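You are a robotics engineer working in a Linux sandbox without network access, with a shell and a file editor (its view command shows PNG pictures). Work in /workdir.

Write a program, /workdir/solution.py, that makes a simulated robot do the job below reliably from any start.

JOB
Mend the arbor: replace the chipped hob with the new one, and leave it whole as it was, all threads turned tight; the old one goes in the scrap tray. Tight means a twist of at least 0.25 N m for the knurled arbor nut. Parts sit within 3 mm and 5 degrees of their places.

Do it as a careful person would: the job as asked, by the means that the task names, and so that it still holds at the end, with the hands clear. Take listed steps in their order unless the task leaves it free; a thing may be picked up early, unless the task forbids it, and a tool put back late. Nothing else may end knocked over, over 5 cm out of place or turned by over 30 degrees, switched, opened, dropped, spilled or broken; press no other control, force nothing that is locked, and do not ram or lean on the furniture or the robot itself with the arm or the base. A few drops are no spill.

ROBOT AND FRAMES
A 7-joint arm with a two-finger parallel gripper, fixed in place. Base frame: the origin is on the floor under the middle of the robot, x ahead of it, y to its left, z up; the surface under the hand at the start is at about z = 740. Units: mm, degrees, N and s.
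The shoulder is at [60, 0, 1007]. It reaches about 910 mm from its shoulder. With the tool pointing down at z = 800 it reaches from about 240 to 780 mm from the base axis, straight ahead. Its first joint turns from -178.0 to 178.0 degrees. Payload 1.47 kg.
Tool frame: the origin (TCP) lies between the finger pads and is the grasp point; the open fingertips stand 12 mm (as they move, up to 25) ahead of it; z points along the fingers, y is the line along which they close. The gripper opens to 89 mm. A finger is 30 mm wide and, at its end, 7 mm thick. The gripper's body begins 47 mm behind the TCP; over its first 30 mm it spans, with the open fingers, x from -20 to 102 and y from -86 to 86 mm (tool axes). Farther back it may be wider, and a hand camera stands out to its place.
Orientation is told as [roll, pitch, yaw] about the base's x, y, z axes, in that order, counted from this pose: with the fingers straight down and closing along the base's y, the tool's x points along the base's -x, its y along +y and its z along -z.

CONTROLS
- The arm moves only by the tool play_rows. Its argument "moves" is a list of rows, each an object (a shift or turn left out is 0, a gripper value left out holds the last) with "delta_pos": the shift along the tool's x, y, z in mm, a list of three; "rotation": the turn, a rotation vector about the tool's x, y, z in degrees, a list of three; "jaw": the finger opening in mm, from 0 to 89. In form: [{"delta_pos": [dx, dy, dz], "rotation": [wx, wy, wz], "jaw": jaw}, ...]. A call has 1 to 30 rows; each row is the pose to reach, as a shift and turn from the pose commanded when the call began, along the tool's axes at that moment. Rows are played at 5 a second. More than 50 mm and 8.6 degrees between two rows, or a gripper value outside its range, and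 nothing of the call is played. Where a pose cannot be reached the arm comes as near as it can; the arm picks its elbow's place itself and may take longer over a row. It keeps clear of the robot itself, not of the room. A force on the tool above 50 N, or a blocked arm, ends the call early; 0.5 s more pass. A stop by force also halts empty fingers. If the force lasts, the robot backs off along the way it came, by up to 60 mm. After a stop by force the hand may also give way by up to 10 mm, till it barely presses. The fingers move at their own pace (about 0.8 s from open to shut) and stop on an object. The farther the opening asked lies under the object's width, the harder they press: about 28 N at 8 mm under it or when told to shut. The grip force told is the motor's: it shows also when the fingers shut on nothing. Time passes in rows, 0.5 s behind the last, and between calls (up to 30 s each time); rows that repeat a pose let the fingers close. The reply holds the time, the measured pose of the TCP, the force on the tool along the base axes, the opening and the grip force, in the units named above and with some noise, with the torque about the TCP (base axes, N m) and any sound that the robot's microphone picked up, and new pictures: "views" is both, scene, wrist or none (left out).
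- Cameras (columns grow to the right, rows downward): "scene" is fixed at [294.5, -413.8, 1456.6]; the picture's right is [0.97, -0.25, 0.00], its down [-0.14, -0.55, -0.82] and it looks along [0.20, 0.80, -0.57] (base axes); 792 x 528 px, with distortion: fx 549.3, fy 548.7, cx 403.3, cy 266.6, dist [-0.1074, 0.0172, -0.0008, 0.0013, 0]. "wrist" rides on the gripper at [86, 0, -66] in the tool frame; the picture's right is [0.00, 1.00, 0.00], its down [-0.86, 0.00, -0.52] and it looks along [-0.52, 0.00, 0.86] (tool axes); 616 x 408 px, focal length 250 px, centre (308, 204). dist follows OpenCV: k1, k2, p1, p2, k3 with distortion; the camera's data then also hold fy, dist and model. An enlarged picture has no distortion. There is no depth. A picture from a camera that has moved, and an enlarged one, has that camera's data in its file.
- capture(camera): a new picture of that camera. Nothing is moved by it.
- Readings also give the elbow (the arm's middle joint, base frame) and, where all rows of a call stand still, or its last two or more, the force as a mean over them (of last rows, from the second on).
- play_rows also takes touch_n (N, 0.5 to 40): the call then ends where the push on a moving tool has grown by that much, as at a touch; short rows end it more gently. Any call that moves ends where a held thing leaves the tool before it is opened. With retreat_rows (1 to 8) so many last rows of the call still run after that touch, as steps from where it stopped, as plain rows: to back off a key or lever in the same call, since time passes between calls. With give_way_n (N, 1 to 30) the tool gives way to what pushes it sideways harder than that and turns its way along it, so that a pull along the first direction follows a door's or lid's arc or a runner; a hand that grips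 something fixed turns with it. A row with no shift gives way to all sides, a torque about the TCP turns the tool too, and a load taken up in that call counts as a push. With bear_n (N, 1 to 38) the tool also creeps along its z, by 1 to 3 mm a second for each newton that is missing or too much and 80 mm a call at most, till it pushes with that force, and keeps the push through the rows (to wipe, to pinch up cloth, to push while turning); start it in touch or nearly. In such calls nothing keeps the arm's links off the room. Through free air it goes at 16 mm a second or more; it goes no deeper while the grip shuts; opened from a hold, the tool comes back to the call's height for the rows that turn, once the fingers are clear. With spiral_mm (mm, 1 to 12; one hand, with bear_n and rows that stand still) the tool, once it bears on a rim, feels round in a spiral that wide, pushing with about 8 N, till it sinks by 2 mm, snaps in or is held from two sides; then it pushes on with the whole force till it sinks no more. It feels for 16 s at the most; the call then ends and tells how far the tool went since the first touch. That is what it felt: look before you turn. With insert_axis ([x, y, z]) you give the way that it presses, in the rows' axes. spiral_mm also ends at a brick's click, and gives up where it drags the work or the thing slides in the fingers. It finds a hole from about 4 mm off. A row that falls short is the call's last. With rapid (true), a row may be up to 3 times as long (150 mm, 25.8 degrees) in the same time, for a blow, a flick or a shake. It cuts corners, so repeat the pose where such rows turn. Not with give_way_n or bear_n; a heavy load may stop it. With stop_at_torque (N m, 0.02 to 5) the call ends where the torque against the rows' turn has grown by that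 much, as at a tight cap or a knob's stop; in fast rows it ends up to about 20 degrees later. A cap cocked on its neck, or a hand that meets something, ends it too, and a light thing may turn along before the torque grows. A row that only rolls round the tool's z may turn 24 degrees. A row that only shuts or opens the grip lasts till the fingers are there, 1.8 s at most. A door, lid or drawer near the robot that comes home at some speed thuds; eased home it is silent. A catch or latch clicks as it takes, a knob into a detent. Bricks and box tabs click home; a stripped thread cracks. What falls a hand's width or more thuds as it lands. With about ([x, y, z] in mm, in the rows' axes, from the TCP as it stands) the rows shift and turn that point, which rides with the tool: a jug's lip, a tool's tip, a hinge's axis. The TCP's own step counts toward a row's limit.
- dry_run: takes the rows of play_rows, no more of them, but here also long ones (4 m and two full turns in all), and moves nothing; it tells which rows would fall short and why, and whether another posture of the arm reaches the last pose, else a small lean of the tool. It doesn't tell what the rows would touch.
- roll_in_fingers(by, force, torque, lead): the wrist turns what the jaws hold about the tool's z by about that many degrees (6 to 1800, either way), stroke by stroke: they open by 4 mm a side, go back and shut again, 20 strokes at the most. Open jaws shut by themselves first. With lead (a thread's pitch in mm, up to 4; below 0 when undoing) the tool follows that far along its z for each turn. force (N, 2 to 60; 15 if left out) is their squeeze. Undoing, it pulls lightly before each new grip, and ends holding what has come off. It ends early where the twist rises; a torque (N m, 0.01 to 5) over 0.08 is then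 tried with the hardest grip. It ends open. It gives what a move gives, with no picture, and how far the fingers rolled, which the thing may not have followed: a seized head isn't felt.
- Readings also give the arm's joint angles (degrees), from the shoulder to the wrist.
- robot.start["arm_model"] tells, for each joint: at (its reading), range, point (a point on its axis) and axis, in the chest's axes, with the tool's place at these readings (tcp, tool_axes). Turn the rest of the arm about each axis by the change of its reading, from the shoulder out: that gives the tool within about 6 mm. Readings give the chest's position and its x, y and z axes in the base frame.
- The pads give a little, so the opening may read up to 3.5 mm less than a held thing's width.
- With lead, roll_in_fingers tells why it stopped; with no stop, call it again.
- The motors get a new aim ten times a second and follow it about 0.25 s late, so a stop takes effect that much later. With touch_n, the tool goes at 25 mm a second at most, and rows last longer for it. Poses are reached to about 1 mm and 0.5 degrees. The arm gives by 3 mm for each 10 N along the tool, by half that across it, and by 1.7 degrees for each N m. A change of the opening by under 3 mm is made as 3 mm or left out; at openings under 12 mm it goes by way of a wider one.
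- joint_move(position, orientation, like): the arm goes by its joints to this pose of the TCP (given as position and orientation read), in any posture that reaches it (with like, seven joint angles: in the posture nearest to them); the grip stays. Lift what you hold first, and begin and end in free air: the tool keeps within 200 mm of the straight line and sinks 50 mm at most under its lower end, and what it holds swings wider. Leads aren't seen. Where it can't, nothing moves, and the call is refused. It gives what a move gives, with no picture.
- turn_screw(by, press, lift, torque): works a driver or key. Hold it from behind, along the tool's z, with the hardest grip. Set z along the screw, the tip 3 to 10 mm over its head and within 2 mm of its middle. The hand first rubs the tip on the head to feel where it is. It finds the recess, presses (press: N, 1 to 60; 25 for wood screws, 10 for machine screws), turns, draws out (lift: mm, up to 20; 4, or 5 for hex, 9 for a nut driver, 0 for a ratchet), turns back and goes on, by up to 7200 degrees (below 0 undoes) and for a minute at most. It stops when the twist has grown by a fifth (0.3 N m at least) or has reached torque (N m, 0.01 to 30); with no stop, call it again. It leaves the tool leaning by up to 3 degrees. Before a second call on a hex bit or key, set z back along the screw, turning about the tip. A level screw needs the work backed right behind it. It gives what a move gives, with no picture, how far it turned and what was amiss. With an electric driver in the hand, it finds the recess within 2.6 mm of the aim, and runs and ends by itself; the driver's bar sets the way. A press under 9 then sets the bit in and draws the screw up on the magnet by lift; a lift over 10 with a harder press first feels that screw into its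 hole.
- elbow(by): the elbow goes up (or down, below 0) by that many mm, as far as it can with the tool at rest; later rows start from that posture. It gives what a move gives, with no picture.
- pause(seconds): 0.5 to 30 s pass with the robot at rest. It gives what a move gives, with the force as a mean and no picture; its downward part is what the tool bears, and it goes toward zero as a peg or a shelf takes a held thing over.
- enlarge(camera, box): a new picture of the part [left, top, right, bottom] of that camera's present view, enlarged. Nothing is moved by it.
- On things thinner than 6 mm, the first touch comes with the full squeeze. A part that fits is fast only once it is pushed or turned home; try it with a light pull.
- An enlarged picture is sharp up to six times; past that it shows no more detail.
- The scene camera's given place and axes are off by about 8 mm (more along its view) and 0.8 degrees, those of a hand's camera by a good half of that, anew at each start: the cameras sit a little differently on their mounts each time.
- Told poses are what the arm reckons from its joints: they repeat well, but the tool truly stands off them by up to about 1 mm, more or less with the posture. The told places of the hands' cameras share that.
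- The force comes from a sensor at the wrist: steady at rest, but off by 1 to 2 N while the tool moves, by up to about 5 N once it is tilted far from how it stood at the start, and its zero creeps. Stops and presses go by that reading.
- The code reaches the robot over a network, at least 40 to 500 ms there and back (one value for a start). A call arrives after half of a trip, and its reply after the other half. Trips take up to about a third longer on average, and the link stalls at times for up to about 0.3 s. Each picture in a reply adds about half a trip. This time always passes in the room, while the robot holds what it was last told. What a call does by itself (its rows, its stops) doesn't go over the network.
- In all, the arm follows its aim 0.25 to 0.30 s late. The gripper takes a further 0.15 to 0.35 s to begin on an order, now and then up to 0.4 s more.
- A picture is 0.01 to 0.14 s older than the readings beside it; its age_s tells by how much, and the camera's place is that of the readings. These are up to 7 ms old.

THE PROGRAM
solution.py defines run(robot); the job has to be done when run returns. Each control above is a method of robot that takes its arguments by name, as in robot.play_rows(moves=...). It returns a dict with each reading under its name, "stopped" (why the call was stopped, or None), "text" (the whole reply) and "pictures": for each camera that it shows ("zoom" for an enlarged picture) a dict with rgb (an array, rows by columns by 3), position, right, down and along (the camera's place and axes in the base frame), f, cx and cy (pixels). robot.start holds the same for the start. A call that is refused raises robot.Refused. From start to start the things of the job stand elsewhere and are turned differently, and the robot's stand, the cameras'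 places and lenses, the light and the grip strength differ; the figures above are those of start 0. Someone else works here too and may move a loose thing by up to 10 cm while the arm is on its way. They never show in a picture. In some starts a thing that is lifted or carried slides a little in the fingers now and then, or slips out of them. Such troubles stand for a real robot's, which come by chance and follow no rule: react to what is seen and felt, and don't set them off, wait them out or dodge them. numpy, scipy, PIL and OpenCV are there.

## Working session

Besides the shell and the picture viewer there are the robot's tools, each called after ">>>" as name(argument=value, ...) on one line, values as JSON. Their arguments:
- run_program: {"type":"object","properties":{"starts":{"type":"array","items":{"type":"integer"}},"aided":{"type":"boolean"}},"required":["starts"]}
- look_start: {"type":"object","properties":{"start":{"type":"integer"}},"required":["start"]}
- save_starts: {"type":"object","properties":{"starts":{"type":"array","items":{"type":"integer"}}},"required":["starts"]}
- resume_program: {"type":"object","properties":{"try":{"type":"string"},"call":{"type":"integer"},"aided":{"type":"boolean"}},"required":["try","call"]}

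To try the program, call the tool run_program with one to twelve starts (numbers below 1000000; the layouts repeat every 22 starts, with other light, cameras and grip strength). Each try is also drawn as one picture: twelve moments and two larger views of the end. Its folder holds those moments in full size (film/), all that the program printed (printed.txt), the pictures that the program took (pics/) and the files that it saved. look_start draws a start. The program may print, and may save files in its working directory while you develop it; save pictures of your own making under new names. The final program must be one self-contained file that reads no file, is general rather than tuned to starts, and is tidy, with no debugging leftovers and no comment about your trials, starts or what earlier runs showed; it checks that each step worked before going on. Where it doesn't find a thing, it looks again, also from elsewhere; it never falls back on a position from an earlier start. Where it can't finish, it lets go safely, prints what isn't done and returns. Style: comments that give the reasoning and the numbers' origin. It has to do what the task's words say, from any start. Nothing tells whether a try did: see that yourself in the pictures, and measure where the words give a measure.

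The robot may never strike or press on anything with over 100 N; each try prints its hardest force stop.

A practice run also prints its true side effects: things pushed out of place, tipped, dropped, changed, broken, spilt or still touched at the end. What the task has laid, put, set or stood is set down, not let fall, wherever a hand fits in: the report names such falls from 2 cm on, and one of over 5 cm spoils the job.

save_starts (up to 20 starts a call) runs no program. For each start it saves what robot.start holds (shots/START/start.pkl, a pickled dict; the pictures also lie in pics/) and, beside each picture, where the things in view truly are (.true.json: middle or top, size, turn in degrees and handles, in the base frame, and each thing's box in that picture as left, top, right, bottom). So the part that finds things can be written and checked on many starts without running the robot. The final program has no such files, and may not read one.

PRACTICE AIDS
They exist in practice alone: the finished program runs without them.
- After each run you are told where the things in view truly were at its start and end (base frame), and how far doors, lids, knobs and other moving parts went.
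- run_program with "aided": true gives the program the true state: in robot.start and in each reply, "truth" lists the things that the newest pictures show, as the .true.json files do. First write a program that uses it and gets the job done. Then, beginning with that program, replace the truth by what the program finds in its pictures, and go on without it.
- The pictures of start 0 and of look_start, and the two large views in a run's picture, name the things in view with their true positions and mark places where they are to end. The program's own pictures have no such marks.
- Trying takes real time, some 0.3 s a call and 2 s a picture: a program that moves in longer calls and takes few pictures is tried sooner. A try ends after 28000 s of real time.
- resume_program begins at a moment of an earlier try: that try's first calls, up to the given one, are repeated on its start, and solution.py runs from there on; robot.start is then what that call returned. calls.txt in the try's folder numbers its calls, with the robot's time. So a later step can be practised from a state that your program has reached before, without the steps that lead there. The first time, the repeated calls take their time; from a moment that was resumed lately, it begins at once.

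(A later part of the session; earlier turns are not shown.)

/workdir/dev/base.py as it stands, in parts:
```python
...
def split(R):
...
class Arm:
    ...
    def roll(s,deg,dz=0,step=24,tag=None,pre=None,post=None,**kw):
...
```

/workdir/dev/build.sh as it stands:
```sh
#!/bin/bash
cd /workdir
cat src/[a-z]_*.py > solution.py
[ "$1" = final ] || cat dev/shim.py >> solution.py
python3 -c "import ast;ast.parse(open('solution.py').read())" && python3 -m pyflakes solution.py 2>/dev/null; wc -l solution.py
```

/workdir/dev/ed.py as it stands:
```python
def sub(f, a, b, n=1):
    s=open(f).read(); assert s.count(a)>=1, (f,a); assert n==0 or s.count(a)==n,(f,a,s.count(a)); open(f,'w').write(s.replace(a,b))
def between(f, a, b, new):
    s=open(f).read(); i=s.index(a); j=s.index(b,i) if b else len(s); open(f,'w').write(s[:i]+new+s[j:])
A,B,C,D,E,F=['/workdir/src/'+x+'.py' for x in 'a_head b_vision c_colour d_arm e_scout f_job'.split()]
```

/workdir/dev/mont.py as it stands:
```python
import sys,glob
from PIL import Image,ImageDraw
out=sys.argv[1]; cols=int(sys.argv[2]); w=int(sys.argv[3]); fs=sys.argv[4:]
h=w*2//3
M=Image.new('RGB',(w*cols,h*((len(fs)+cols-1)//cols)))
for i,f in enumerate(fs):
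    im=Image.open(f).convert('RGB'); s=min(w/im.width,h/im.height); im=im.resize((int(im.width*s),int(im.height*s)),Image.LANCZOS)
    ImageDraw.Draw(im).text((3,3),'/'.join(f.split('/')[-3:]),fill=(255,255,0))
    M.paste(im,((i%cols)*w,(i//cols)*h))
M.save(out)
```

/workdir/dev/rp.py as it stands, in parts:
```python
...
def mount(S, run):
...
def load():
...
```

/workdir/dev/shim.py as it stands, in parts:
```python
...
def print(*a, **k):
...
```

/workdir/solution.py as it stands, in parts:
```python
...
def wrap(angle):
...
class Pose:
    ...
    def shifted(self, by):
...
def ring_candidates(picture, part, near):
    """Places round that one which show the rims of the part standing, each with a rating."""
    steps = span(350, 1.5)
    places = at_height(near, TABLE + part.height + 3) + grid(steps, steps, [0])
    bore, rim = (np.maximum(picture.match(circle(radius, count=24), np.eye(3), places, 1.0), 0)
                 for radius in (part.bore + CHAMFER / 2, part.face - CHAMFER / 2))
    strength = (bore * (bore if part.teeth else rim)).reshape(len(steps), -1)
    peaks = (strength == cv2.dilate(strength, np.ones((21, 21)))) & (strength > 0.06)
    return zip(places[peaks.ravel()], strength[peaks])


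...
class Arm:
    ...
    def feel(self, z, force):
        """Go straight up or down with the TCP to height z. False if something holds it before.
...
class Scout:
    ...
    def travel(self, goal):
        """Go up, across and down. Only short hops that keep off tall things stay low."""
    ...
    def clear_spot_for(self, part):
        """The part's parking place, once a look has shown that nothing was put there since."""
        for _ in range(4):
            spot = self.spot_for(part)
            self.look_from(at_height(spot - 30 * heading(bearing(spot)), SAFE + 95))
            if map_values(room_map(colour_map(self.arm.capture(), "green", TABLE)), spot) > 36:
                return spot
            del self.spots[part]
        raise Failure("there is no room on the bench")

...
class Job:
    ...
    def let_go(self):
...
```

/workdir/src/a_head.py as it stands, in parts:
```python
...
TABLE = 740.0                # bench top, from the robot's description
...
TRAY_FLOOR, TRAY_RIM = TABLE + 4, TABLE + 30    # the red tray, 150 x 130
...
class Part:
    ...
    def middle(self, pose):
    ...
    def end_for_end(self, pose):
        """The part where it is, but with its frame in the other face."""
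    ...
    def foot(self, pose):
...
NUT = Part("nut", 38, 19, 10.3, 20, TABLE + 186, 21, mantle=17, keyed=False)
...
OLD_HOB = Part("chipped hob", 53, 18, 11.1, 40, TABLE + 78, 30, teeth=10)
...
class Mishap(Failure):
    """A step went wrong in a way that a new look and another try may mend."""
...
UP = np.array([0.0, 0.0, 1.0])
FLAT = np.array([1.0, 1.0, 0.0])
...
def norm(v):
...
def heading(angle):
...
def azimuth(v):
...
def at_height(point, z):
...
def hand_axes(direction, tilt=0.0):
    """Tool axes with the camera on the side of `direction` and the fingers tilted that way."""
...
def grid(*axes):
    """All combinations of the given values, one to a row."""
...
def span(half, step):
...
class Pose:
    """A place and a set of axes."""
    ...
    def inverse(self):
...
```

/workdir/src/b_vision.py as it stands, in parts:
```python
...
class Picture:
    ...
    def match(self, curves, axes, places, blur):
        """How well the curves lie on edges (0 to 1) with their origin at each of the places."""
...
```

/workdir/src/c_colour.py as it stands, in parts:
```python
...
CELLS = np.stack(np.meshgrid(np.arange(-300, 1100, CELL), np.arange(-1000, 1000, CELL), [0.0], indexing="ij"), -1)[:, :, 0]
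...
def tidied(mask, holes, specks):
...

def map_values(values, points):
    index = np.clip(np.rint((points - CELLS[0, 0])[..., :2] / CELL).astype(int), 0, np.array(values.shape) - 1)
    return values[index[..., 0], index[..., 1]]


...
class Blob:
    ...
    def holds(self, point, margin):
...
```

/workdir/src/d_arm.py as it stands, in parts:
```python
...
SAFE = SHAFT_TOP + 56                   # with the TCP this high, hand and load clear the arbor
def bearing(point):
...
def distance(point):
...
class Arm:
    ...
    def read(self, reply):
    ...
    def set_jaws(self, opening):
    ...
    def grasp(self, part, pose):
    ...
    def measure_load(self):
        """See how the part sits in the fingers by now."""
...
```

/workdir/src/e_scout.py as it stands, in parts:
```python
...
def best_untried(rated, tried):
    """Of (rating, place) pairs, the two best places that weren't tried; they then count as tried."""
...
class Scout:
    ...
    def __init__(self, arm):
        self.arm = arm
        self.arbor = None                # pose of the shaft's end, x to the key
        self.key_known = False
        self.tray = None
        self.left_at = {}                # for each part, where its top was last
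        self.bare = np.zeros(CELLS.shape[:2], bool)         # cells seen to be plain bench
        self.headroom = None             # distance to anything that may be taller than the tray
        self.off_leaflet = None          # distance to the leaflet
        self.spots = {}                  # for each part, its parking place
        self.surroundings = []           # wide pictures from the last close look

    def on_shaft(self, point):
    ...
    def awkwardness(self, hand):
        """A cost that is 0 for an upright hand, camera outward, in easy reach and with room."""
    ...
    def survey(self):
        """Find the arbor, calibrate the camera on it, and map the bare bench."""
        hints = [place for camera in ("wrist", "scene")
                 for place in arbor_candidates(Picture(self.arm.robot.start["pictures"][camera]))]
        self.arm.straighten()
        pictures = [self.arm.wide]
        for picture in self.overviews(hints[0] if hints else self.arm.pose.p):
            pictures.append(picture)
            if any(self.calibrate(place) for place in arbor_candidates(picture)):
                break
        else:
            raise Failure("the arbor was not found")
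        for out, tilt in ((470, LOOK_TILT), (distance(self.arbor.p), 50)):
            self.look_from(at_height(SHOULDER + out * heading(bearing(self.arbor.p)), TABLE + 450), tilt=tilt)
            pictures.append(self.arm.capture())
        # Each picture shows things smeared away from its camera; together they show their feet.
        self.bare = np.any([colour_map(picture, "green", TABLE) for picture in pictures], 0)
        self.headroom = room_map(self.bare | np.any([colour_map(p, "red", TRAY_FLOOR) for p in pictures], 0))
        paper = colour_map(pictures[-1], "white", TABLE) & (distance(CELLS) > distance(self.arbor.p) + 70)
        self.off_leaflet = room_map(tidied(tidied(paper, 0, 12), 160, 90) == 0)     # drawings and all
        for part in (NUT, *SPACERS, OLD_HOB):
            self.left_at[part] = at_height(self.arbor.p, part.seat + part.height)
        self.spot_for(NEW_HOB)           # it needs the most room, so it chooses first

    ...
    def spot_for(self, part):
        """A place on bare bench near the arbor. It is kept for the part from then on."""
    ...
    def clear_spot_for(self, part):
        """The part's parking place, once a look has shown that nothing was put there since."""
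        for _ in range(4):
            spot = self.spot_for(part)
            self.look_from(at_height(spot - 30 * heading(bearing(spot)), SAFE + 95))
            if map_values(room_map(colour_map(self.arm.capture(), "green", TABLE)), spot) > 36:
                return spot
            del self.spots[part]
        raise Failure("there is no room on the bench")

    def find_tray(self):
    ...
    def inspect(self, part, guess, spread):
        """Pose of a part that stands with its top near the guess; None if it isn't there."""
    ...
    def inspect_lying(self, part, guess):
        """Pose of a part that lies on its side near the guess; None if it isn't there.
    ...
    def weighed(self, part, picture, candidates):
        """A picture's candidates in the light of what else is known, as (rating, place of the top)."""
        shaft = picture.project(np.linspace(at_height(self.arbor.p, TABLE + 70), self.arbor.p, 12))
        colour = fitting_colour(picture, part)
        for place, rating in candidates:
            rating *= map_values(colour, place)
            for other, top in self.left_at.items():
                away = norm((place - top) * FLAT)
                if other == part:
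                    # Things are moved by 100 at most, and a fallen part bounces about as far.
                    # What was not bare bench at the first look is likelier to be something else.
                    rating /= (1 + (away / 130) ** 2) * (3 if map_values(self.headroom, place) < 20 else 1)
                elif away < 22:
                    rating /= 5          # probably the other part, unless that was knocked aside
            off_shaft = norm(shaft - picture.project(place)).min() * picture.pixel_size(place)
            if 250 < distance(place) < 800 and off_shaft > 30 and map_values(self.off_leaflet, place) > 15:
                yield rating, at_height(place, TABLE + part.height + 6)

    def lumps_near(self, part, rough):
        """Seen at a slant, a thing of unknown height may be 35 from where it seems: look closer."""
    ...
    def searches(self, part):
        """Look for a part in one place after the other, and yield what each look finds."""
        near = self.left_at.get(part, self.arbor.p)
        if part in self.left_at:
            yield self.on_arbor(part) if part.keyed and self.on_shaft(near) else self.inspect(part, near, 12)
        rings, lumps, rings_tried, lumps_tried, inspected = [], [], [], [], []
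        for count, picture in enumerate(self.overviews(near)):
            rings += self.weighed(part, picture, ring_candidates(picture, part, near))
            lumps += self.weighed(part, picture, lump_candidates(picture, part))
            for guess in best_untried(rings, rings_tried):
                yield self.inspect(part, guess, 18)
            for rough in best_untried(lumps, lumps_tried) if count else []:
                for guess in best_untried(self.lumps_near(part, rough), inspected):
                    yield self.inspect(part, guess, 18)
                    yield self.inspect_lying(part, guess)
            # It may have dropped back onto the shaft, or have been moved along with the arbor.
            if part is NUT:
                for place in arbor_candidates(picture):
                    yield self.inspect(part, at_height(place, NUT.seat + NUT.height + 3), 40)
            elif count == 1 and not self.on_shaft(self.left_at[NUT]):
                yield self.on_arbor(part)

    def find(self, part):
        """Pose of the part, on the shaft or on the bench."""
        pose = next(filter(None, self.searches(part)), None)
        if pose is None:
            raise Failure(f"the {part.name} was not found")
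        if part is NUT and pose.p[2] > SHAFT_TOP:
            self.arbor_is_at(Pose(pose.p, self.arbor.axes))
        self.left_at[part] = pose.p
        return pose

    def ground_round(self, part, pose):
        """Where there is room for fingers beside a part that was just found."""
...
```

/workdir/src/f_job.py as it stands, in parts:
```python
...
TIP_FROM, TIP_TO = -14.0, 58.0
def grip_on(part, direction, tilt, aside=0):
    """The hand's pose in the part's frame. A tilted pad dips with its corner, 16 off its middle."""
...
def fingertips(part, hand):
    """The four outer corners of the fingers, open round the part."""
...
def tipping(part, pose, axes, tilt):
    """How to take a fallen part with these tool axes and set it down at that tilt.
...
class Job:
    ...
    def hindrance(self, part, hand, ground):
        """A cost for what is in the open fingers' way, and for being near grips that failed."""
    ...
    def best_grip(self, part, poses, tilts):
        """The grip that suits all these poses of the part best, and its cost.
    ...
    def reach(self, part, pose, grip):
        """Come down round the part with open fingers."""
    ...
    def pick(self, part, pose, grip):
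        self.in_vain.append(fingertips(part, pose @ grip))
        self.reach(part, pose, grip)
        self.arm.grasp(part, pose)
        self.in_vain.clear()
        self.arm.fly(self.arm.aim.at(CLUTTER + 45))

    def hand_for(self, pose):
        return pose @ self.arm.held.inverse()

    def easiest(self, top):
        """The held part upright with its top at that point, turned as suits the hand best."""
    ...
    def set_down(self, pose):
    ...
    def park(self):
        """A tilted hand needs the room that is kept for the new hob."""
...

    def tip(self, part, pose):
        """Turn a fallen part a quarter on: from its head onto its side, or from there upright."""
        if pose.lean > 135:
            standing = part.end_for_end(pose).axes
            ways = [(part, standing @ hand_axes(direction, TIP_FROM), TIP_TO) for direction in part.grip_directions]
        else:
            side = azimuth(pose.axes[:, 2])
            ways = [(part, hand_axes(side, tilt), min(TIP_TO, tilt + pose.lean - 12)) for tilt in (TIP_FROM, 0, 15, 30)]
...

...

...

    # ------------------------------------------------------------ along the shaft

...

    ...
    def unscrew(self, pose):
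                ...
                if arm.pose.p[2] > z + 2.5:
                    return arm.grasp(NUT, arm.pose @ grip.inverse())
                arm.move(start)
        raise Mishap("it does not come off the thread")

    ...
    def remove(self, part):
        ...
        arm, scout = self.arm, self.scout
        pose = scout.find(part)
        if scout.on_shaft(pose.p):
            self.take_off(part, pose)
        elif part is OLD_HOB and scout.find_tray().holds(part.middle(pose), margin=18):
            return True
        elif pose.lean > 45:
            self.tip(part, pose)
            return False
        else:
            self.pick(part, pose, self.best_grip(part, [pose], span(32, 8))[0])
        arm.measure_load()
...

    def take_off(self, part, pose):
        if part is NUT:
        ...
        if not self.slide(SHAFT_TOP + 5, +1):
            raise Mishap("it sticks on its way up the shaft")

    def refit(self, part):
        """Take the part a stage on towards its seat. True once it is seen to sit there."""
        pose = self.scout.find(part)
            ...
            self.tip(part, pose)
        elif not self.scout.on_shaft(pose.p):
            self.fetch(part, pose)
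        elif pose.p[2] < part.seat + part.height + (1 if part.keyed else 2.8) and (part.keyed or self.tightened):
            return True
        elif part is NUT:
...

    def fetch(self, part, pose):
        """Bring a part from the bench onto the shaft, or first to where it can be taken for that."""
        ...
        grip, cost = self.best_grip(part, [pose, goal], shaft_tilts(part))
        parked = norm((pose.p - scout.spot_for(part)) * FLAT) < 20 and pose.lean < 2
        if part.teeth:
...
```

```bash
cd /workdir; cp -r runs/018_start32 runs/018_start29 keep/; grep -v "^    " runs/018_start32/log.txt | grep -B4 -m1 "slipped" | cut -c1-190; grep -v "^    " runs/018_start32/log.txt | grep -B3 -m1 "fell short" | cut -c1-190; grep "^\* lying\|^\* inspect.*lean\|feel<reach<pick.*@ [12]:" runs/018_start32/log.txt | cut -c1-170 | sed 's/ j\[.*//' | head -30; grep -B16 -m1 "^\* lying.*lean" runs/018_start32/log.txt | grep enlarge; grep -B100 -m1 "^\* lying.*lean" runs/018_start32/log.txt | grep capture | tail -2
```

```text
  .54 fly<travel<look_from  p[608.6  65.9 992.2] F[ 0.1  0.1 -1.4] T[-0.01, 0.01, -0.01] 37.9 j[-15, 16, 26, 93, -7, 71, -160] t110 
  .55 elbowfly<travel<look_from  p[608.6  65.9 991.9] F[ 0.2  0.  -1.4] T[0.0, 0.04, -0.01] 37.9 j[-15, 16, 26, 93, -7, 71, -160] t111 
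  .56 fly<travel<look_from  p[398.6   7.4 995.8] F[ 0.6 -0.1  0.5] T[0.02, 0.08, 0.0] 28.3 j[-19, -42, 17, 151, 16, 54, -43] t116 @ 19: the held thing left the tool
!! heard thud
!! nut: it slipped out of the fingers; looking again
* inspect nut [ 116.6 -255.1  766. ] truth ([617.0, -141.0, 758.0], -42.0, 90)
  .99 elbowfly<travel<look_from  p[ 165.8 -271.8  844.1] F[ 0.  -0.2  0.1] T[0.04, -0.01, 0.0] 58.3 j[-61, -37, -14, 178, -21, 19, 13] t187 
  .100 fly<travel<look_from  p[  46.1 -291.3  843.6] F[ 0.  -0.2  0.3] T[0.06, -0.01, 0.0] 58.3 j[-30, -106, -75, 171, -94, 95, 50] t191 
!! nut: the arm fell short; looking again
* inspect nut [608.8  66.  946. ] p[608.9  66.1 945.9] lean 0.0 err[-0.1  0.1 -0.1] yaw44.5 tilt 0
* lying nut [ 620. -144.  766.] p[ 623.4 -133.3  759.6] lean 90.9 err[-0.2  0.2  1.8] yaw-90.1 tilt 90 [66.  75.1 -1.5]
* lying nut [ 620. -144.  766.] p[ 623.6 -132.8  760.1] lean 88.9 err[-0.   0.7  2. ] yaw89.8 tilt 90 [66.1 75.   1.9]
  .280 feel<reach<pick touch=3 p[ 616.5 -140.4  794.2] F[0.1 0.  0.7] T[-0.01, 0.04, -0.01] 42.0
* lying nut [ 620. -144.  766.] p[ 623.6 -132.4  760.3] lean 88.9 err[-0.   1.1  2.1] yaw89.8 tilt 90 [66.2 75.   1.9]
  .367 feel<reach<pick touch=3 p[ 624.1 -132.8  790.4] F[-0.1 -0.1  1.1] T[0.06, -0.04, -0.02] 58.3
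* lying nut [ 620. -144.  766.] p[ 623.6 -132.8  760.3] lean 88.9 err[-0.   0.7  2.1] yaw89.8 tilt 90 [66.1 75.   1.9]
  .454 feel<reach<pick touch=3 p[ 616.6 -140.6  794.5] F[-0.6  0.1  1.6] T[-0.01, 0.01, 0.0] 42.0
* lying nut [ 620. -144.  766.] p[ 623.7 -132.6  759.9] lean 88.8 err[0.1 0.9 1.7] yaw89.9 tilt 90 [66.  75.1  2. ]
  .538 feel<reach<pick touch=3 p[ 614.2 -142.   794.8] F[-0.5  0.5  1.6] T[-0.03, 0.06, 0.02] 60.7
* lying nut [ 620. -144.  766.] p[ 623.4 -132.6  760.5] lean 88.7 err[-0.2  0.9  2.3] yaw89.9 tilt 90 [66.  75.1  2.2]
  .623 feel<reach<pick touch=3 p[ 617.3 -140.2  794.3] F[-0.2  0.2  1.2] T[-0.02, 0.02, 0.0] 42.0
* lying nut [ 620. -144.  766.] p[ 623.5 -132.4  760.1] lean 88.9 err[-0.1  1.1  1.9] yaw89.9 tilt 90 [66.  75.1  2. ]
  .710 feel<reach<pick touch=3 p[ 623.9 -132.7  789.7] F[0.7 0.3 1. ] T[-0.03, 0.01, 0.0] 61.2
* lying nut [ 620. -144.  766.] p[ 623.7 -132.3  759.8] lean 89.0 err[0.1 1.2 1.6] yaw89.8 tilt 90 [66.2 74.9  1.7]
  .794 feel<reach<pick touch=3 p[ 614.6 -142.4  795.1] F[-0.6  0.5  0.9] T[-0.1, 0.0, -0.03] 60.7
* lying nut [ 620. -144.  766.] p[ 623.7 -132.4  760. ] lean 88.9 err[0.1 1.  1.8] yaw89.9 tilt 90 [65.9 75.1  1.9]
  .881 feel<reach<pick touch=3 p[ 617.1 -140.1  794.3] F[-0.6 -0.2  1. ] T[0.0, -0.05, 0.0] 42.0
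* lying nut [ 620. -144.  766.] p[ 623.7 -132.1  759.5] lean 89.0 err[0.1 1.4 1.3] yaw89.9 tilt 90 [66.  75.1  1.7]
  .966 feel<reach<pick touch=3 p[ 624.5 -132.1  789.4] F[ 0.6 -0.1  0.9] T[0.01, -0.03, 0.0] 60.7
* lying nut [ 616. -144.  766.] p[ 623.5 -132.6  760.1] lean 89.0 err[-0.1  0.9  1.9] yaw89.9 tilt 90 [66.  75.1  1.8]
  .1054 feel<reach<pick touch=3 p[ 614.5 -143.2  794.6] F[-1.   0.1  1.3] T[-0.04, 0.01, -0.02] 60.7
* lying nut [ 620. -144.  766.] p[ 623.5 -132.5  760.4] lean 88.5 err[-0.1  1.   2.1] yaw89.9 tilt 90 [66.  75.1  2.6]
  .1139 feel<reach<pick touch=3 p[ 616.8 -140.3  794.2] F[-0.8 -0.4  1.2] T[0.04, -0.06, 0.01] 41.5
  .164 capture pic64
  .168 capture pic66
```

```bash
cd /workdir; grep -v "^    " runs/018_start32/log.txt | grep -A42 -m1 "^\* lying.*lean" | grep -v "fly<\|enlarge" | sed 's/ j\[.*t[0-9]*//' | cut -c1-150; python3 dev/mont.py /tmp/m.png 3 616 $(python3 dev/rp.py 018_start32:{62,64,70})
```

```text
* lying nut [ 620. -144.  766.] p[ 623.4 -133.3  759.6] lean 90.9 err[-0.2  0.2  1.8] yaw-90.1 tilt 90 [66.  75.1 -1.5]
!! tip nut 91
  .189 set_jaws<reach<pick  p[ 594.3 -100.5  877.1] F[-0.2  0.1  0. ] T[-0.06, -0.04, 0.0] 58.3 
  .192 move<settle<reach  p[ 616.8 -140.7  830.1] F[0.  0.3 0.1] T[-0.04, 0.01, -0.02] 58.3 
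  .193 feel<reach<pick touch=3 p[ 617.  -140.7  793.1] F[-0.9  0.6  1.4] T[-0.07, -0.01, -0.03] 58.1ouch
  .194 feel<reach<pick touch=3 p[ 617.4 -141.1  792.8] F[-1.2  0.7  1.4] T[-0.06, -0.03, -0.03] 58.1ouch
!! nut: something is in the fingers' way; looking again
== free_hand nut call 194
  .195 set_jaws<free_hand<mend  p[ 617.  -140.7  792.9] F[-0.9  0.3  1.1] T[-0.08, -0.02, -0.03] 58.3 
  .196 straighten<free_hand<mend  p[ 617.4 -140.  1080.6] F[0.  0.2 0.2] T[-0.05, 0.01, -0.01] 58.3 
  .197 joint_movestraighten<free_hand<mend  p[ 525.  -117.3 1079.8] F[-0.1  0.   0.2] T[0.0, -0.02, 0.0] 58.3 
== remove nut call 197
  .200 capture pic75
  .203 capture pic77
* inspect nut [ 623.4 -133.3  759.6] truth ([617.0, -141.0, 758.0], -42.0, 90)
  .205 capture pic78
  .208 capture pic80
  .211 capture pic82
* inspect nut [ 615.9 -137.8  766. ] truth ([617.0, -141.0, 758.0], -42.0, 90)
  .214 capture pic84
  .217 capture pic86
* inspect nut [512.4 -86.8 766. ] truth ([617.0, -141.0, 758.0], -42.0, 90)
  .220 capture pic88
  .223 capture pic90
```

View /tmp/m.png

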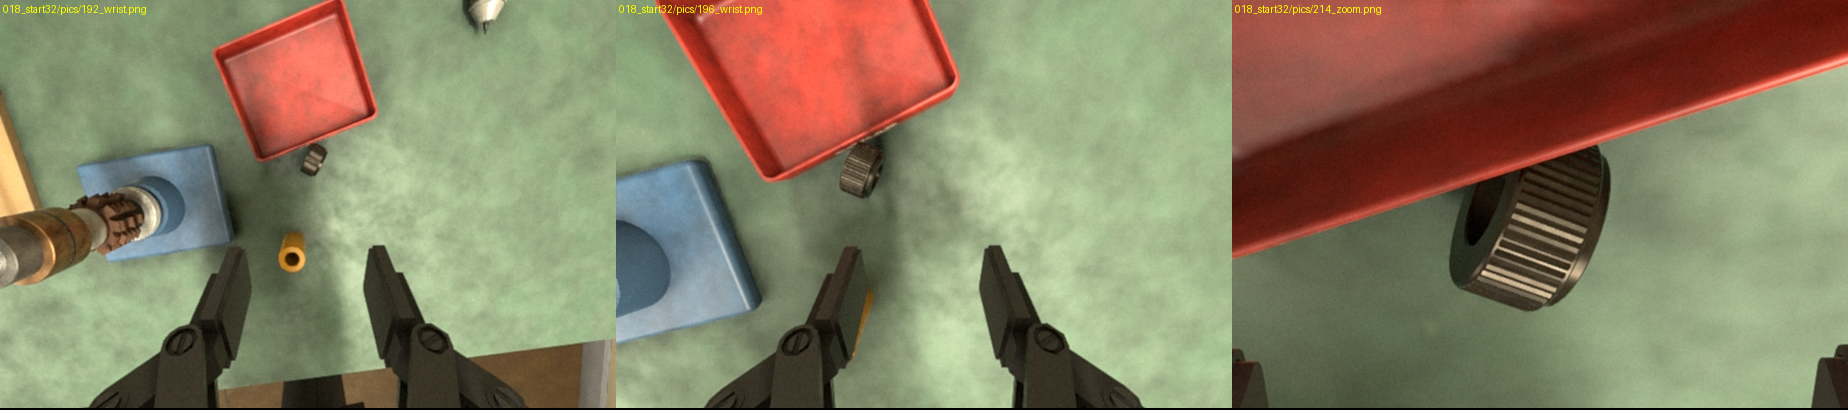

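```bash
cd /workdir; cat > dev/falls.py <<'E'
import sys,re,numpy as np
for d in sys.argv[1:]:
    L=open(d+'/log.txt').read().split('\n')
    for i,l in enumerate(L):
        m=re.match(r'!! (.*): it slipped',l)
        if not m: continue
        c=next(x for x in L[i::-1] if x.startswith('  .')); p=np.array([float(v) for v in re.search(r'p\[([^\]]*)\]',c)[1].split()])
        f=next((x for x in L[i:] if re.match(r'\* (inspect|lying|on_arbor) '+m[1]+r'.* lean',x)),None)
        if f: q=np.array([float(v) for v in re.search(r' p\[([^\]]*)\]',f)[1].split()]); f=f"{f.split()[1]} z{q[2]:.0f} dist {np.linalg.norm((q-p)[:2]):.0f} lean {re.search(r'lean (\S+)',f)[1]} tilt {re.search(r'tilt (\S+)',f)[1]}"
        print(d[5:],m[1],c.split()[1][:28],f'z{p[2]:.0f}','->',f)
E
python3 dev/falls.py runs/01[3478]*; for s in 28 36; do grep -v "^    " runs/018_start$s/log.txt | grep -B45 -m1 "sticks" | grep -A45 "load new" | sed 's/move<wriggle<slide//; s/ j\[.*t[0-9]*//' | cut -c1-130 | head -24; done
```

```text
013_start15 bush fly<travel<set_down z845 -> None
014_start1 long ring fly<pick<fetch z850 -> None
014_start10 long ring fly<travel<look_from z983 -> on_arbor z937 dist 0 lean 0.0 tilt 4
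014_start12 bush fly<travel<set_down z845 -> inspect z769 dist 33 lean 0.0 tilt 180
014_start15 medium ring fly<pick<fetch z850 -> inspect z756 dist 42 lean 0.0 tilt 0
017_start1 medium ring fly<travel<set_down z844 -> lying z759 dist 43 lean 90.0 tilt 90
017_start1 medium ring fly<pick<tip z850 -> inspect z756 dist 50 lean 0.0 tilt 0
017_start12 nut fly<travel<look_from z992 -> inspect z740 dist 123 lean 180.0 tilt 180
017_start12 bush fly<travel<set_down z845 -> inspect z770 dist 7 lean 0.0 tilt 0
017_start18 new hob fly<pick<fetch z850 -> None
017_start25 medium ring fly<travel<set_down z862 -> inspect z756 dist 62 lean 0.0 tilt 180
017_start25 medium ring fly<travel<set_down z878 -> inspect z756 dist 33 lean 0.0 tilt 180
017_start25 new hob fly<pick<fetch z850 -> inspect z780 dist 13 lean 0.0 tilt 0
017_start26 long ring fly<pick<fetch z850 -> inspect z763 dist 12 lean 0.0 tilt 0
018_start18 bush feel<slide<take_off z968 -> on_arbor z910 dist 0 lean 0.0 tilt 0
018_start28 medium ring fly<travel<set_down z844 -> inspect z756 dist 18 lean 0.0 tilt 0
018_start29 nut fly<travel<look_from z995 -> inspect z760 dist 350 lean 0.0 tilt 0
018_start29 bush fly<pick<fetch z850 -> inspect z770 dist 8 lean 0.0 tilt 0
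018_start32 nut fly<travel<look_from z996 -> lying z760 dist 265 lean 90.9 tilt 90
018_start35 long ring feel<slide<take_off z922 -> on_arbor z880 dist 0 lean 0.0 tilt 0
* load new hob shift [ 0.1 -0.3  0.1] turn [-0.6  0.   0.6] p[533.9 405.6 996.2] lean 0.1 err[-0.1 -0.4  0.2] yaw-0.1 tilt 0
  .288 move<settle<put_on  p[531.8 403.7 977.7] F[ 0.3 -0.5 -3.7] T[0.03, 0.01, 0.07] 53.1 
  .289 move<settle<put_on  p[531.5 404.3 977.8] F[ 0.4 -0.5 -4. ] T[0.03, 0.0, 0.09] 53.1 
  .290 feel<slide<put_on touch=5 p[531.  404.3 955.7] F[ 0.1 -0.6 -4.3] T[0.03, 0.01, 0.07] 53.1ouch
  .291 feel<slide<put_on touch=5 p[531.6 404.7 957. ] F[ 0.3 -0.4 -3.6] T[0.02, 0.02, 0.06] 53.1ouch
* wriggle new hob -1 923.3
  .292 move<ease<wriggle  p[531.6 404.7 956.9] F[ 0.1 -0.8 -3.7] T[0.03, 0.02, 0.1] 53.1 
  .293   p[531.3 403.7 952.6] F[ 0.  -0.5 -3.7] T[0.03, 0.03, 0.08] 53.1 
* wriggle done True 918.9
  .294 feel<slide<put_on touch=5 p[531.6 404.5 857. ] F[ 0.3 -0.5 -2.6] T[0.04, 0.04, 0.1] 52.9ouch
  .295 feel<slide<put_on touch=5 p[531.5 404.5 857. ] F[ 0.3 -0.6 -2.7] T[0.02, 0.03, 0.06] 52.9ouch
* wriggle new hob -1 823.3
  .296 move<ease<wriggle  p[531.6 404.5 857. ] F[ 0.3 -0.5 -3.3] T[0.01, 0.05, 0.08] 52.9 
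  .297   p[531.6 404.6 856.9] F[-2.2 -1.2  7.4] T[-0.12, 0.14, 0.06] 52.9 
  .298   p[531.5 404.4 856.8] F[-2.2 -2.7  7.2] T[-0.18, 0.02, 0.13] 52.9 
  .299   p[531.6 404.6 856.8] F[-2.  -1.6  6.5] T[0.03, -0.19, 0.09] 52.9 
  .300   p[531.6 404.7 856.9] F[-2.4 -1.6  7.2] T[0.35, 0.18, 0.07] 52.9 
  .301   p[531.4 404.6 856.8] F[-3.9 -3.   7.8] T[0.02, 0.3, 0.07] 52.9 
  .302   p[531.5 404.6 856.8] F[-3.1 -1.8  7.2] T[0.01, 0.0, 0.07] 52.9 
  .303   p[531.3 404.6 856.7] F[-4.8 -3.   8.2] T[-0.35, -0.16, -0.28] 52.9 
  .304   p[531.4 404.6 856.6] F[ 1.2  0.8 -2.8] T[0.11, -0.04, 0.07] 52.9 
* wriggle done False 822.9
* slid new hob 818.0 822.9
!! new hob: it sticks on its way down the shaft; looking again
* load new hob shift [ 0.1 -0.2 -0.2] turn [ 0.1 -0.  -0.1] p[459.6 447.8 996.3] lean 0.2 err[-0.4 -0.3  0.3] yaw0.1 tilt 0
  .253 move<settle<put_on  p[457.3 444.3 977.5] F[-0.8  0.5 -4.2] T[0.01, -0.12, -0.09] 53.0 
  .254 feel<slide<put_on touch=5 p[457.3 445.4 923.8] F[-1.6  2.8 -4.3] T[0.03, -0.17, -0.12] 53.0ouch
  .255 feel<slide<put_on touch=5 p[457.3 445.3 896.4] F[-2.   0.9 -4.3] T[0.05, -0.16, -0.09] 53.0ouch
  .256 feel<slide<put_on touch=5 p[457.5 445.  855.9] F[-1.3  0.7 -2.4] T[0.08, -0.18, -0.1] 53.0ouch
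  .257 feel<slide<put_on touch=5 p[457.5 445.  856. ] F[-1.   0.7 -2.2] T[0.07, -0.18, -0.1] 53.0ouch
* wriggle new hob -1 822.7
  .258 move<ease<wriggle  p[457.5 445.1 856. ] F[-0.9  0.4 -3.6] T[0.03, -0.14, -0.09] 53.0 
  .259   p[457.4 444.9 855.9] F[-3.1 -1.2  5.6] T[-0.02, -0.05, -0.1] 53.0 
  .260   p[457.5 445.  855.8] F[-3.1 -2.   5.8] T[-0.17, -0.17, -0.11] 53.0 
  .261   p[457.7 445.3 855.9] F[-2.8 -0.4  5. ] T[-0.04, -0.34, -0.1] 53.0 
  .262   p[457.5 445.5 855.9] F[-2.4 -1.1  5.7] T[0.21, -0.02, -0.07] 53.0 
  .263   p[457.3 445.3 855.9] F[-3.1 -1.7  5.8] T[0.05, 0.07, -0.07] 53.0 
  .264   p[457.4 445.  855.8] F[-2.6 -2.3  5.4] T[0.09, -0.07, -0.03] 53.0 
  .265   p[457.6 445.4 855.6] F[-3.2 -1.4  5.8] T[-0.06, -0.14, -0.15] 53.0 
  .266   p[457.4 445.1 855.8] F[ 0.7  2.7 -3.6] T[0.17, -0.23, -0.09] 53.0 
* wriggle done False 822.5
* slid new hob 818.0 822.5
!! new hob: it sticks on its way down the shaft; looking again
```

```bash
cd /workdir; python3 - <<'E'
import json,glob,collections
D=collections.defaultdict(set)
for f in glob.glob('shots/*/pics/*.true.json'):
    j=json.load(open(f)); 
    for t in (j if isinstance(j,list) else j.get('things',j.get('truth',[]))):
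        if 'foot_top_z' in t and 'centre' in t:
            import math
            D[t['name']].add((int(t['foot_top_z'][1]),int(math.hypot(t['centre'][0]-60,t['centre'][1]))))
for k,v in D.items(): print(k,'top',max(a for a,b in v),'dist',min(b for a,b in v),max(b for a,b in v))
E
```

```text
milling arbor top 936 dist 474 682
short spacing ring top 818 dist 474 683
hob top 798 dist 469 724
long spacing ring top 880 dist 474 683
running bush top 910 dist 474 683
medium spacing ring top 926 dist 474 683
knurled arbor nut top 946 dist 474 682
chipped hob top 858 dist 474 682
urethane spring top 800 dist 399 556
scrap tray top 770 dist 540 647
```

```bash
cd /workdir; python3 dev/mont.py /tmp/m.png 3 560 runs/018_start{29,31,32,35,36,37}/pics/000_scene.png
```

```text
(no output)
```

View /tmp/m.png

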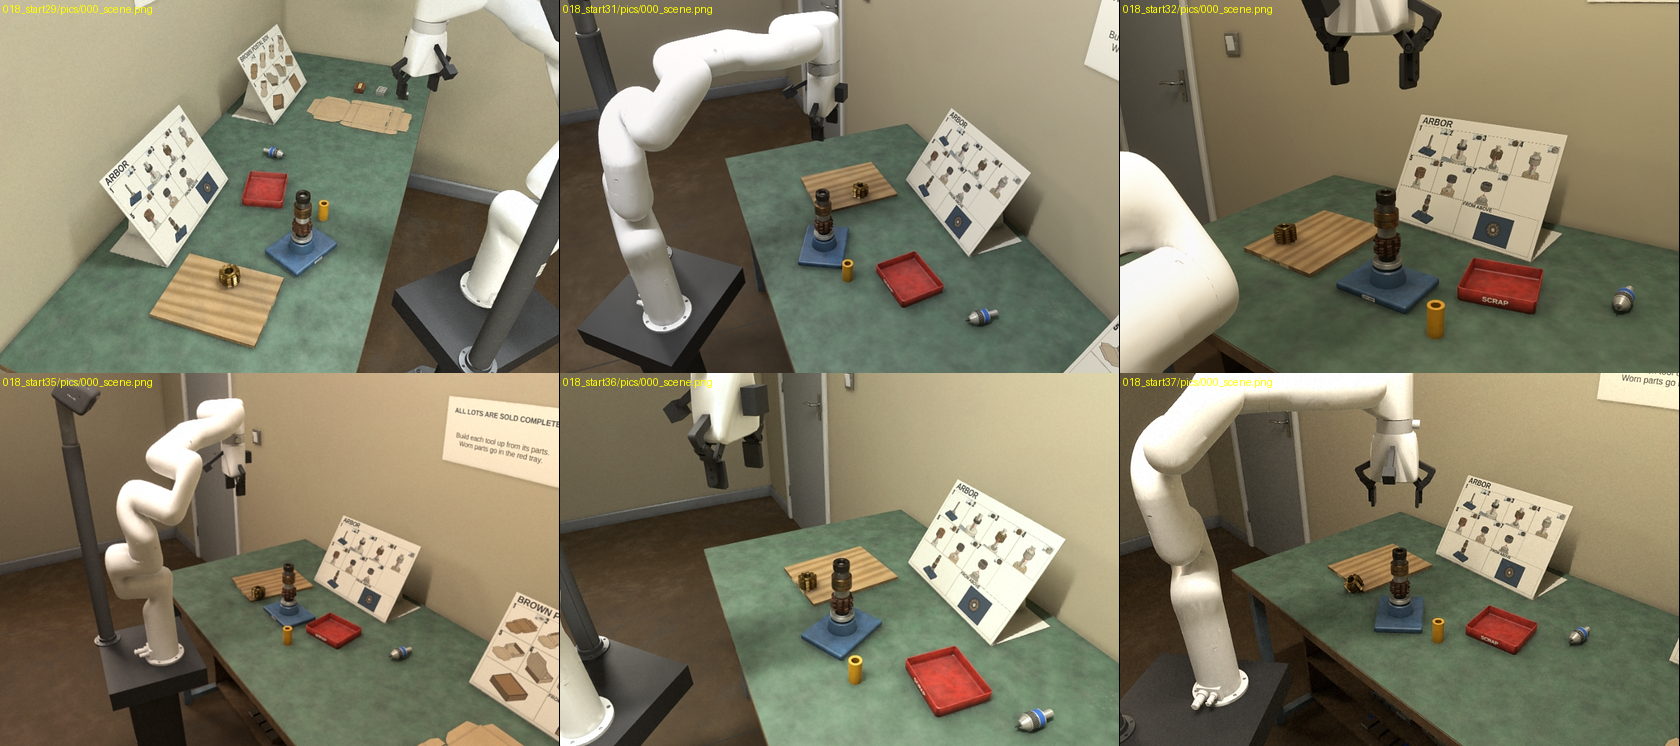

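```bash
cd /workdir/dev; python3 - <<'E'
from ed import *
sub(C,'''def map_values(''','''def hull(mask):
    """The largest patch of a mask, with its holes and bays filled in."""
    outlines, _ = cv2.findContours(tidied(mask, 20, 40), cv2.RETR_EXTERNAL, cv2.CHAIN_APPROX_SIMPLE)
    return cv2.fillConvexPoly(np.zeros(mask.shape, np.uint8), cv2.convexHull(max(outlines, key=cv2.contourArea)), 1) > 0


def map_values(''')
sub(E,'''        self.off_leaflet = None          # distance to the leaflet
''','''        self.off_leaflet = None          # distance to the leaflet
        self.range = None                # where on the bench the hand can get at a part
''')
sub(E,'''# drawings and all
''','''# drawings and all
        self.range = hull(self.bare) & (distance(CELLS) > 270) & (distance(CELLS) < 800) & (self.off_leaflet > 15)
''')
sub(E,'''            if 250 < distance(place) < 800 and off_shaft > 30 and map_values(self.off_leaflet, place) > 15:''','''            if off_shaft > 30 and map_values(self.range, place):''')
sub(E,'''        self.left_at = {}                # for each part, where its top was last
''','''        self.left_at = {}                # for each part, where its top was last
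        self.fallen = set()              # parts that were not upright when last seen
''')
sub(E,'''else self.inspect(part, near, 12)
''','''else self.inspect(part, near, 12)
        if part in self.fallen:
            for guess in best_untried(self.lumps_near(part, near), [])[:1]:
                yield self.inspect(part, guess, 18)
                yield self.inspect_lying(part, guess)
''')
sub(E,'''        self.left_at[part] = pose.p
        return pose''','''        self.left_at[part] = pose.p
        self.fallen = self.fallen | {part} if pose.lean > 45 else self.fallen - {part}
        return pose''')
between(F,'''    def tip(self''','''    # ------------------------------------------------------------ along the shaft''','''    def is_parked(self, part, pose):
        return norm((part.middle(pose) - self.scout.spot_for(part)) * FLAT) < 20

    # ------------------------------------------------------------ fallen parts

    def rescue(self, part, pose):
        """Improve matters for a part on the bench that can't be taken as it is. False if it can."""
        if len(self.in_vain) > 1:
            self.pull_clear(part, pose)
        elif pose.lean > 45:
            self.tip(part, pose)
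        else:
            return False
        return True

    def tip(self, part, pose):
        """Turn a fallen part a quarter on: from its head onto its side, or from there upright."""
        if pose.lean > 135:
            standing = part.end_for_end(pose).axes
            ways = [(standing @ hand_axes(direction, TIP_FROM), TIP_TO) for direction in part.grip_directions]
        else:
            side = azimuth(pose.axes[:, 2])
            ways = [(hand_axes(side, tilt), min(TIP_TO, tilt + pose.lean - 12)) for tilt in (TIP_FROM, 0, 15, 30)]
        ground = self.scout.ground_round(part, pose)

        def cost(hand):
            return self.scout.awkwardness(hand) + self.hindrance(part, hand, ground)

        hand, grip = min((tipping(part, pose, *way) for way in ways), key=lambda plan: cost(plan[0]))
        if cost(hand) > 25 and not self.is_parked(part, pose):      # one finger's way is mostly barred
            return self.pull_clear(part, pose)
        self.pick(part, hand @ grip.inverse(), grip)
        self.park()

    def pull_clear(self, part, pose):
        """Take a part away from what it has come up against, by any grip that there is room for.

        It may swing round as the jaws close, so it is carried as an upright part of the width felt."""
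        arm, ground = self.arm, self.scout.ground_round(part, pose)
        stand_in = Pose(part.foot(pose) + part.height * UP)

        def rated(direction, aside):
            grip = grip_on(replace(part, hold=22), direction, 0, aside)
            endwise = min(abs(grip.axes[:, 1] @ pose.axes[:, 2]), 1)
            wide = replace(part, width=part.height * endwise + part.width * np.sqrt(1 - endwise ** 2))
            hand = stand_in @ grip
            return self.scout.awkwardness(hand) + self.hindrance(wide, hand, ground) + abs(aside) / 3, wide, grip

        _, wide, grip = min((rated(*way) for way in grid(range(0, 360, 10), span(12, 6))), key=lambda rating: rating[0])
        self.in_vain.append(fingertips(wide, stand_in @ grip))
        self.reach(wide, stand_in, grip)
        arm.set_jaws(part.height - 10)
        arm.grasp(replace(part, width=max(arm.opening, part.height)), stand_in)
        self.lift()
        self.park()

''')
sub(F,'''        self.arm.grasp(part, pose)
        self.in_vain.clear()
''','''        self.arm.grasp(part, pose)
        self.lift()

    def lift(self):
        self.in_vain.clear()
''')
between(F,'''        pose = scout.find(part)
        if scout.on_shaft(pose.p):
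            self.take_off''','''    def take_off(''','''        # The goal is looked at first, so that the part is carried high no longer than need be.
        goal = at_height(scout.find_tray().pose.p, TRAY_FLOOR) if part is OLD_HOB else scout.clear_spot_for(part)
        pose = scout.find(part)
        if scout.on_shaft(pose.p):
            self.take_off(part, pose)
        elif part is OLD_HOB and len(self.in_vain) > 2 and scout.tray.holds(part.middle(pose), margin=18):
            return True                  # it has slipped into the tray, where the fingers don't fit
        elif self.rescue(part, pose):
            return False
        else:
            self.pick(part, pose, self.best_grip(part, [pose], span(32, 8))[0])
        arm.measure_load()
        self.set_down(self.easiest(goal + part.height * UP))
        # The tray may have been moved meanwhile.
        return part is not OLD_HOB or scout.find_tray().holds(scout.left_at[part], margin=18)

''')
sub(F,'''        if pose.lean > 45:
            self.tip(part, pose)
        elif not self.scout.on_shaft(pose.p):
            self.fetch(part, pose)
''','''        if not self.scout.on_shaft(pose.p):
            if not self.rescue(part, pose):
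                self.fetch(part, pose)
''')
sub(F,'''parked = norm((pose.p - scout.spot_for(part)) * FLAT) < 20 and pose.lean < 2''','''parked = self.is_parked(part, pose) and pose.lean < 2''')
sub(F,'''                    return arm.grasp(NUT, arm.pose @ grip.inverse())
''','''                    return arm.grasp(NUT, arm.pose @ grip.inverse())
''')
sub(F,'''            raise Mishap("it sticks on its way up the shaft")
''','''            raise Mishap("it sticks on its way up the shaft")
        if part is NUT:
            self.arm.roll(-self.arm.joints[6])              # the last stroke ended at the joint's limit
''')
sub(E,'''at_height(spot - 30 * heading(bearing(spot)), SAFE + 95)''','''at_height(spot - 30 * heading(bearing(spot)), TABLE + 220)''')
E
cd ..; grep -v "^    " runs/018_start29/log.txt | grep -A400 -m1 "slipped" | grep "^\* \(insp\|lying\)" | cut -c1-150 | head -20; grep MOVED runs/01[78]*/log.txt
```

```text
* inspect nut [327.6 156.9 760. ] truth ([655.0, 284.0, 750.0], -133.0, 0)
* inspect nut [500.1 254.4 766. ] truth ([655.0, 284.0, 750.0], -133.0, 0)
* inspect nut [397.7 371.2 949. ] truth ([655.0, 284.0, 750.0], -133.0, 0)
* inspect nut [336.  72. 766.] truth ([655.0, 284.0, 750.0], -133.0, 0)
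* lying nut [336.  72. 766.] truth ([655.0, 284.0, 750.0], -133.0, 0) None
* inspect nut [496. 252. 766.] truth ([655.0, 284.0, 750.0], -133.0, 0)
* lying nut [496. 252. 766.] truth ([655.0, 284.0, 750.0], -133.0, 0) None
* inspect nut [398.  371.3 949. ] truth ([655.0, 284.0, 750.0], -133.0, 0)
* inspect nut [292. 140. 766.] truth ([655.0, 284.0, 750.0], -133.0, 0)
* lying nut [292. 140. 766.] truth ([655.0, 284.0, 750.0], -133.0, 0) None
* inspect nut [320. 420. 766.] truth ([655.0, 284.0, 750.0], -133.0, 0)
* lying nut [320. 420. 766.] truth ([655.0, 284.0, 750.0], -133.0, 0) None
* inspect nut [312. 472. 766.] truth ([655.0, 284.0, 750.0], -133.0, 0)
* lying nut [312. 472. 766.] truth ([655.0, 284.0, 750.0], -133.0, 0) None
* inspect nut [398.7 371.4 949. ] truth ([655.0, 284.0, 750.0], -133.0, 0)
* inspect nut [660. 284. 766.] p[654.3 283.8 759.6] lean 0.0 err[-0.7 -0.2 -0.4] yaw-179.7 tilt 0
runs/018_start29/log.txt:!! MOVED scrap tray [681.0, 364.0, 755.0] -32.0 [686.0, 370.0, 755.0] -29.0
```

```bash
cd /workdir/dev; python3 - <<'E'
from ed import *
sub(C,'span(350, 1.5)','span(420, 1.5)')
sub(E,'''            spot = self.spot_for(part)
            self.look_from''','''            spot = self.spot_for(part)
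            if part in self.left_at and norm((self.left_at[part] - spot) * FLAT) < 20:
                return spot              # taken by the part itself
            self.look_from''')
E
cd ..; cat > dev/scen2.py <<'E'

# ======== dev scenario: let parts fall from a modest height beside obstacles, then recover them
_sd = Job.set_down
_drop = {"done": set(), "rng": None}
def _set_down(self, pose):
    arm, scout = self.arm, self.scout
    part = arm.part
    if _drop["rng"] is None: _drop["rng"] = np.random.default_rng(int(abs(arm.mount.p[0]) * 1000))
    rng = _drop["rng"]
    if part.name in _drop["done"] or part is OLD_HOB: return _sd(self, pose)
    _drop["done"].add(part.name)
    if rng.random() < 0.4: return _sd(self, pose)
    tray = scout.find_tray()
    # lay it down on its side against the tray's near or side wall
    best = None
    for _ in range(200):
        k = rng.integers(2); s = rng.choice([-1, 1]); q = np.zeros(3); q[1 - k] = rng.uniform(-45, 45)
        ang = rng.uniform(0, 360); n = tray.pose.axes[:, k] * s; e = abs(heading(ang) @ n)
        q[k] = s * (tray.sides[k] / 2 + (part.height * e + part.width * np.sqrt(1 - e * e)) / 2 + 3)
        p = at_height(tray.pose @ q, TABLE)
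        if 470 < distance(p) < 680 and map_values(scout.headroom, p) > 60 and norm((p - scout.arbor.p) * FLAT) > 170 and abs(wrap(ang - bearing(p))) < 50 and map_values(scout.headroom, p - 80 * heading(ang)) > 40: best = p; break
    if best is None: return _sd(self, pose)
    axes = hand_axes(ang, 62)
    mid = part.middle(arm.held)
    hand = Pose(at_height(best, TABLE + 62) - axes @ mid, axes)
    scout.travel(hand.shifted(45 * UP)); arm.feel(hand.p[2], 3)
    L("== DROP", part.name, best, ang)
    self.let_go()
    scout.left_at[part] = at_height(best, TABLE + part.height)
    raise Mishap("(practice: laid against the tray)")
Job.set_down = _set_down
E
dev/build.sh; cat dev/scen2.py >> solution.py
```

```text
1693 solution.py
```

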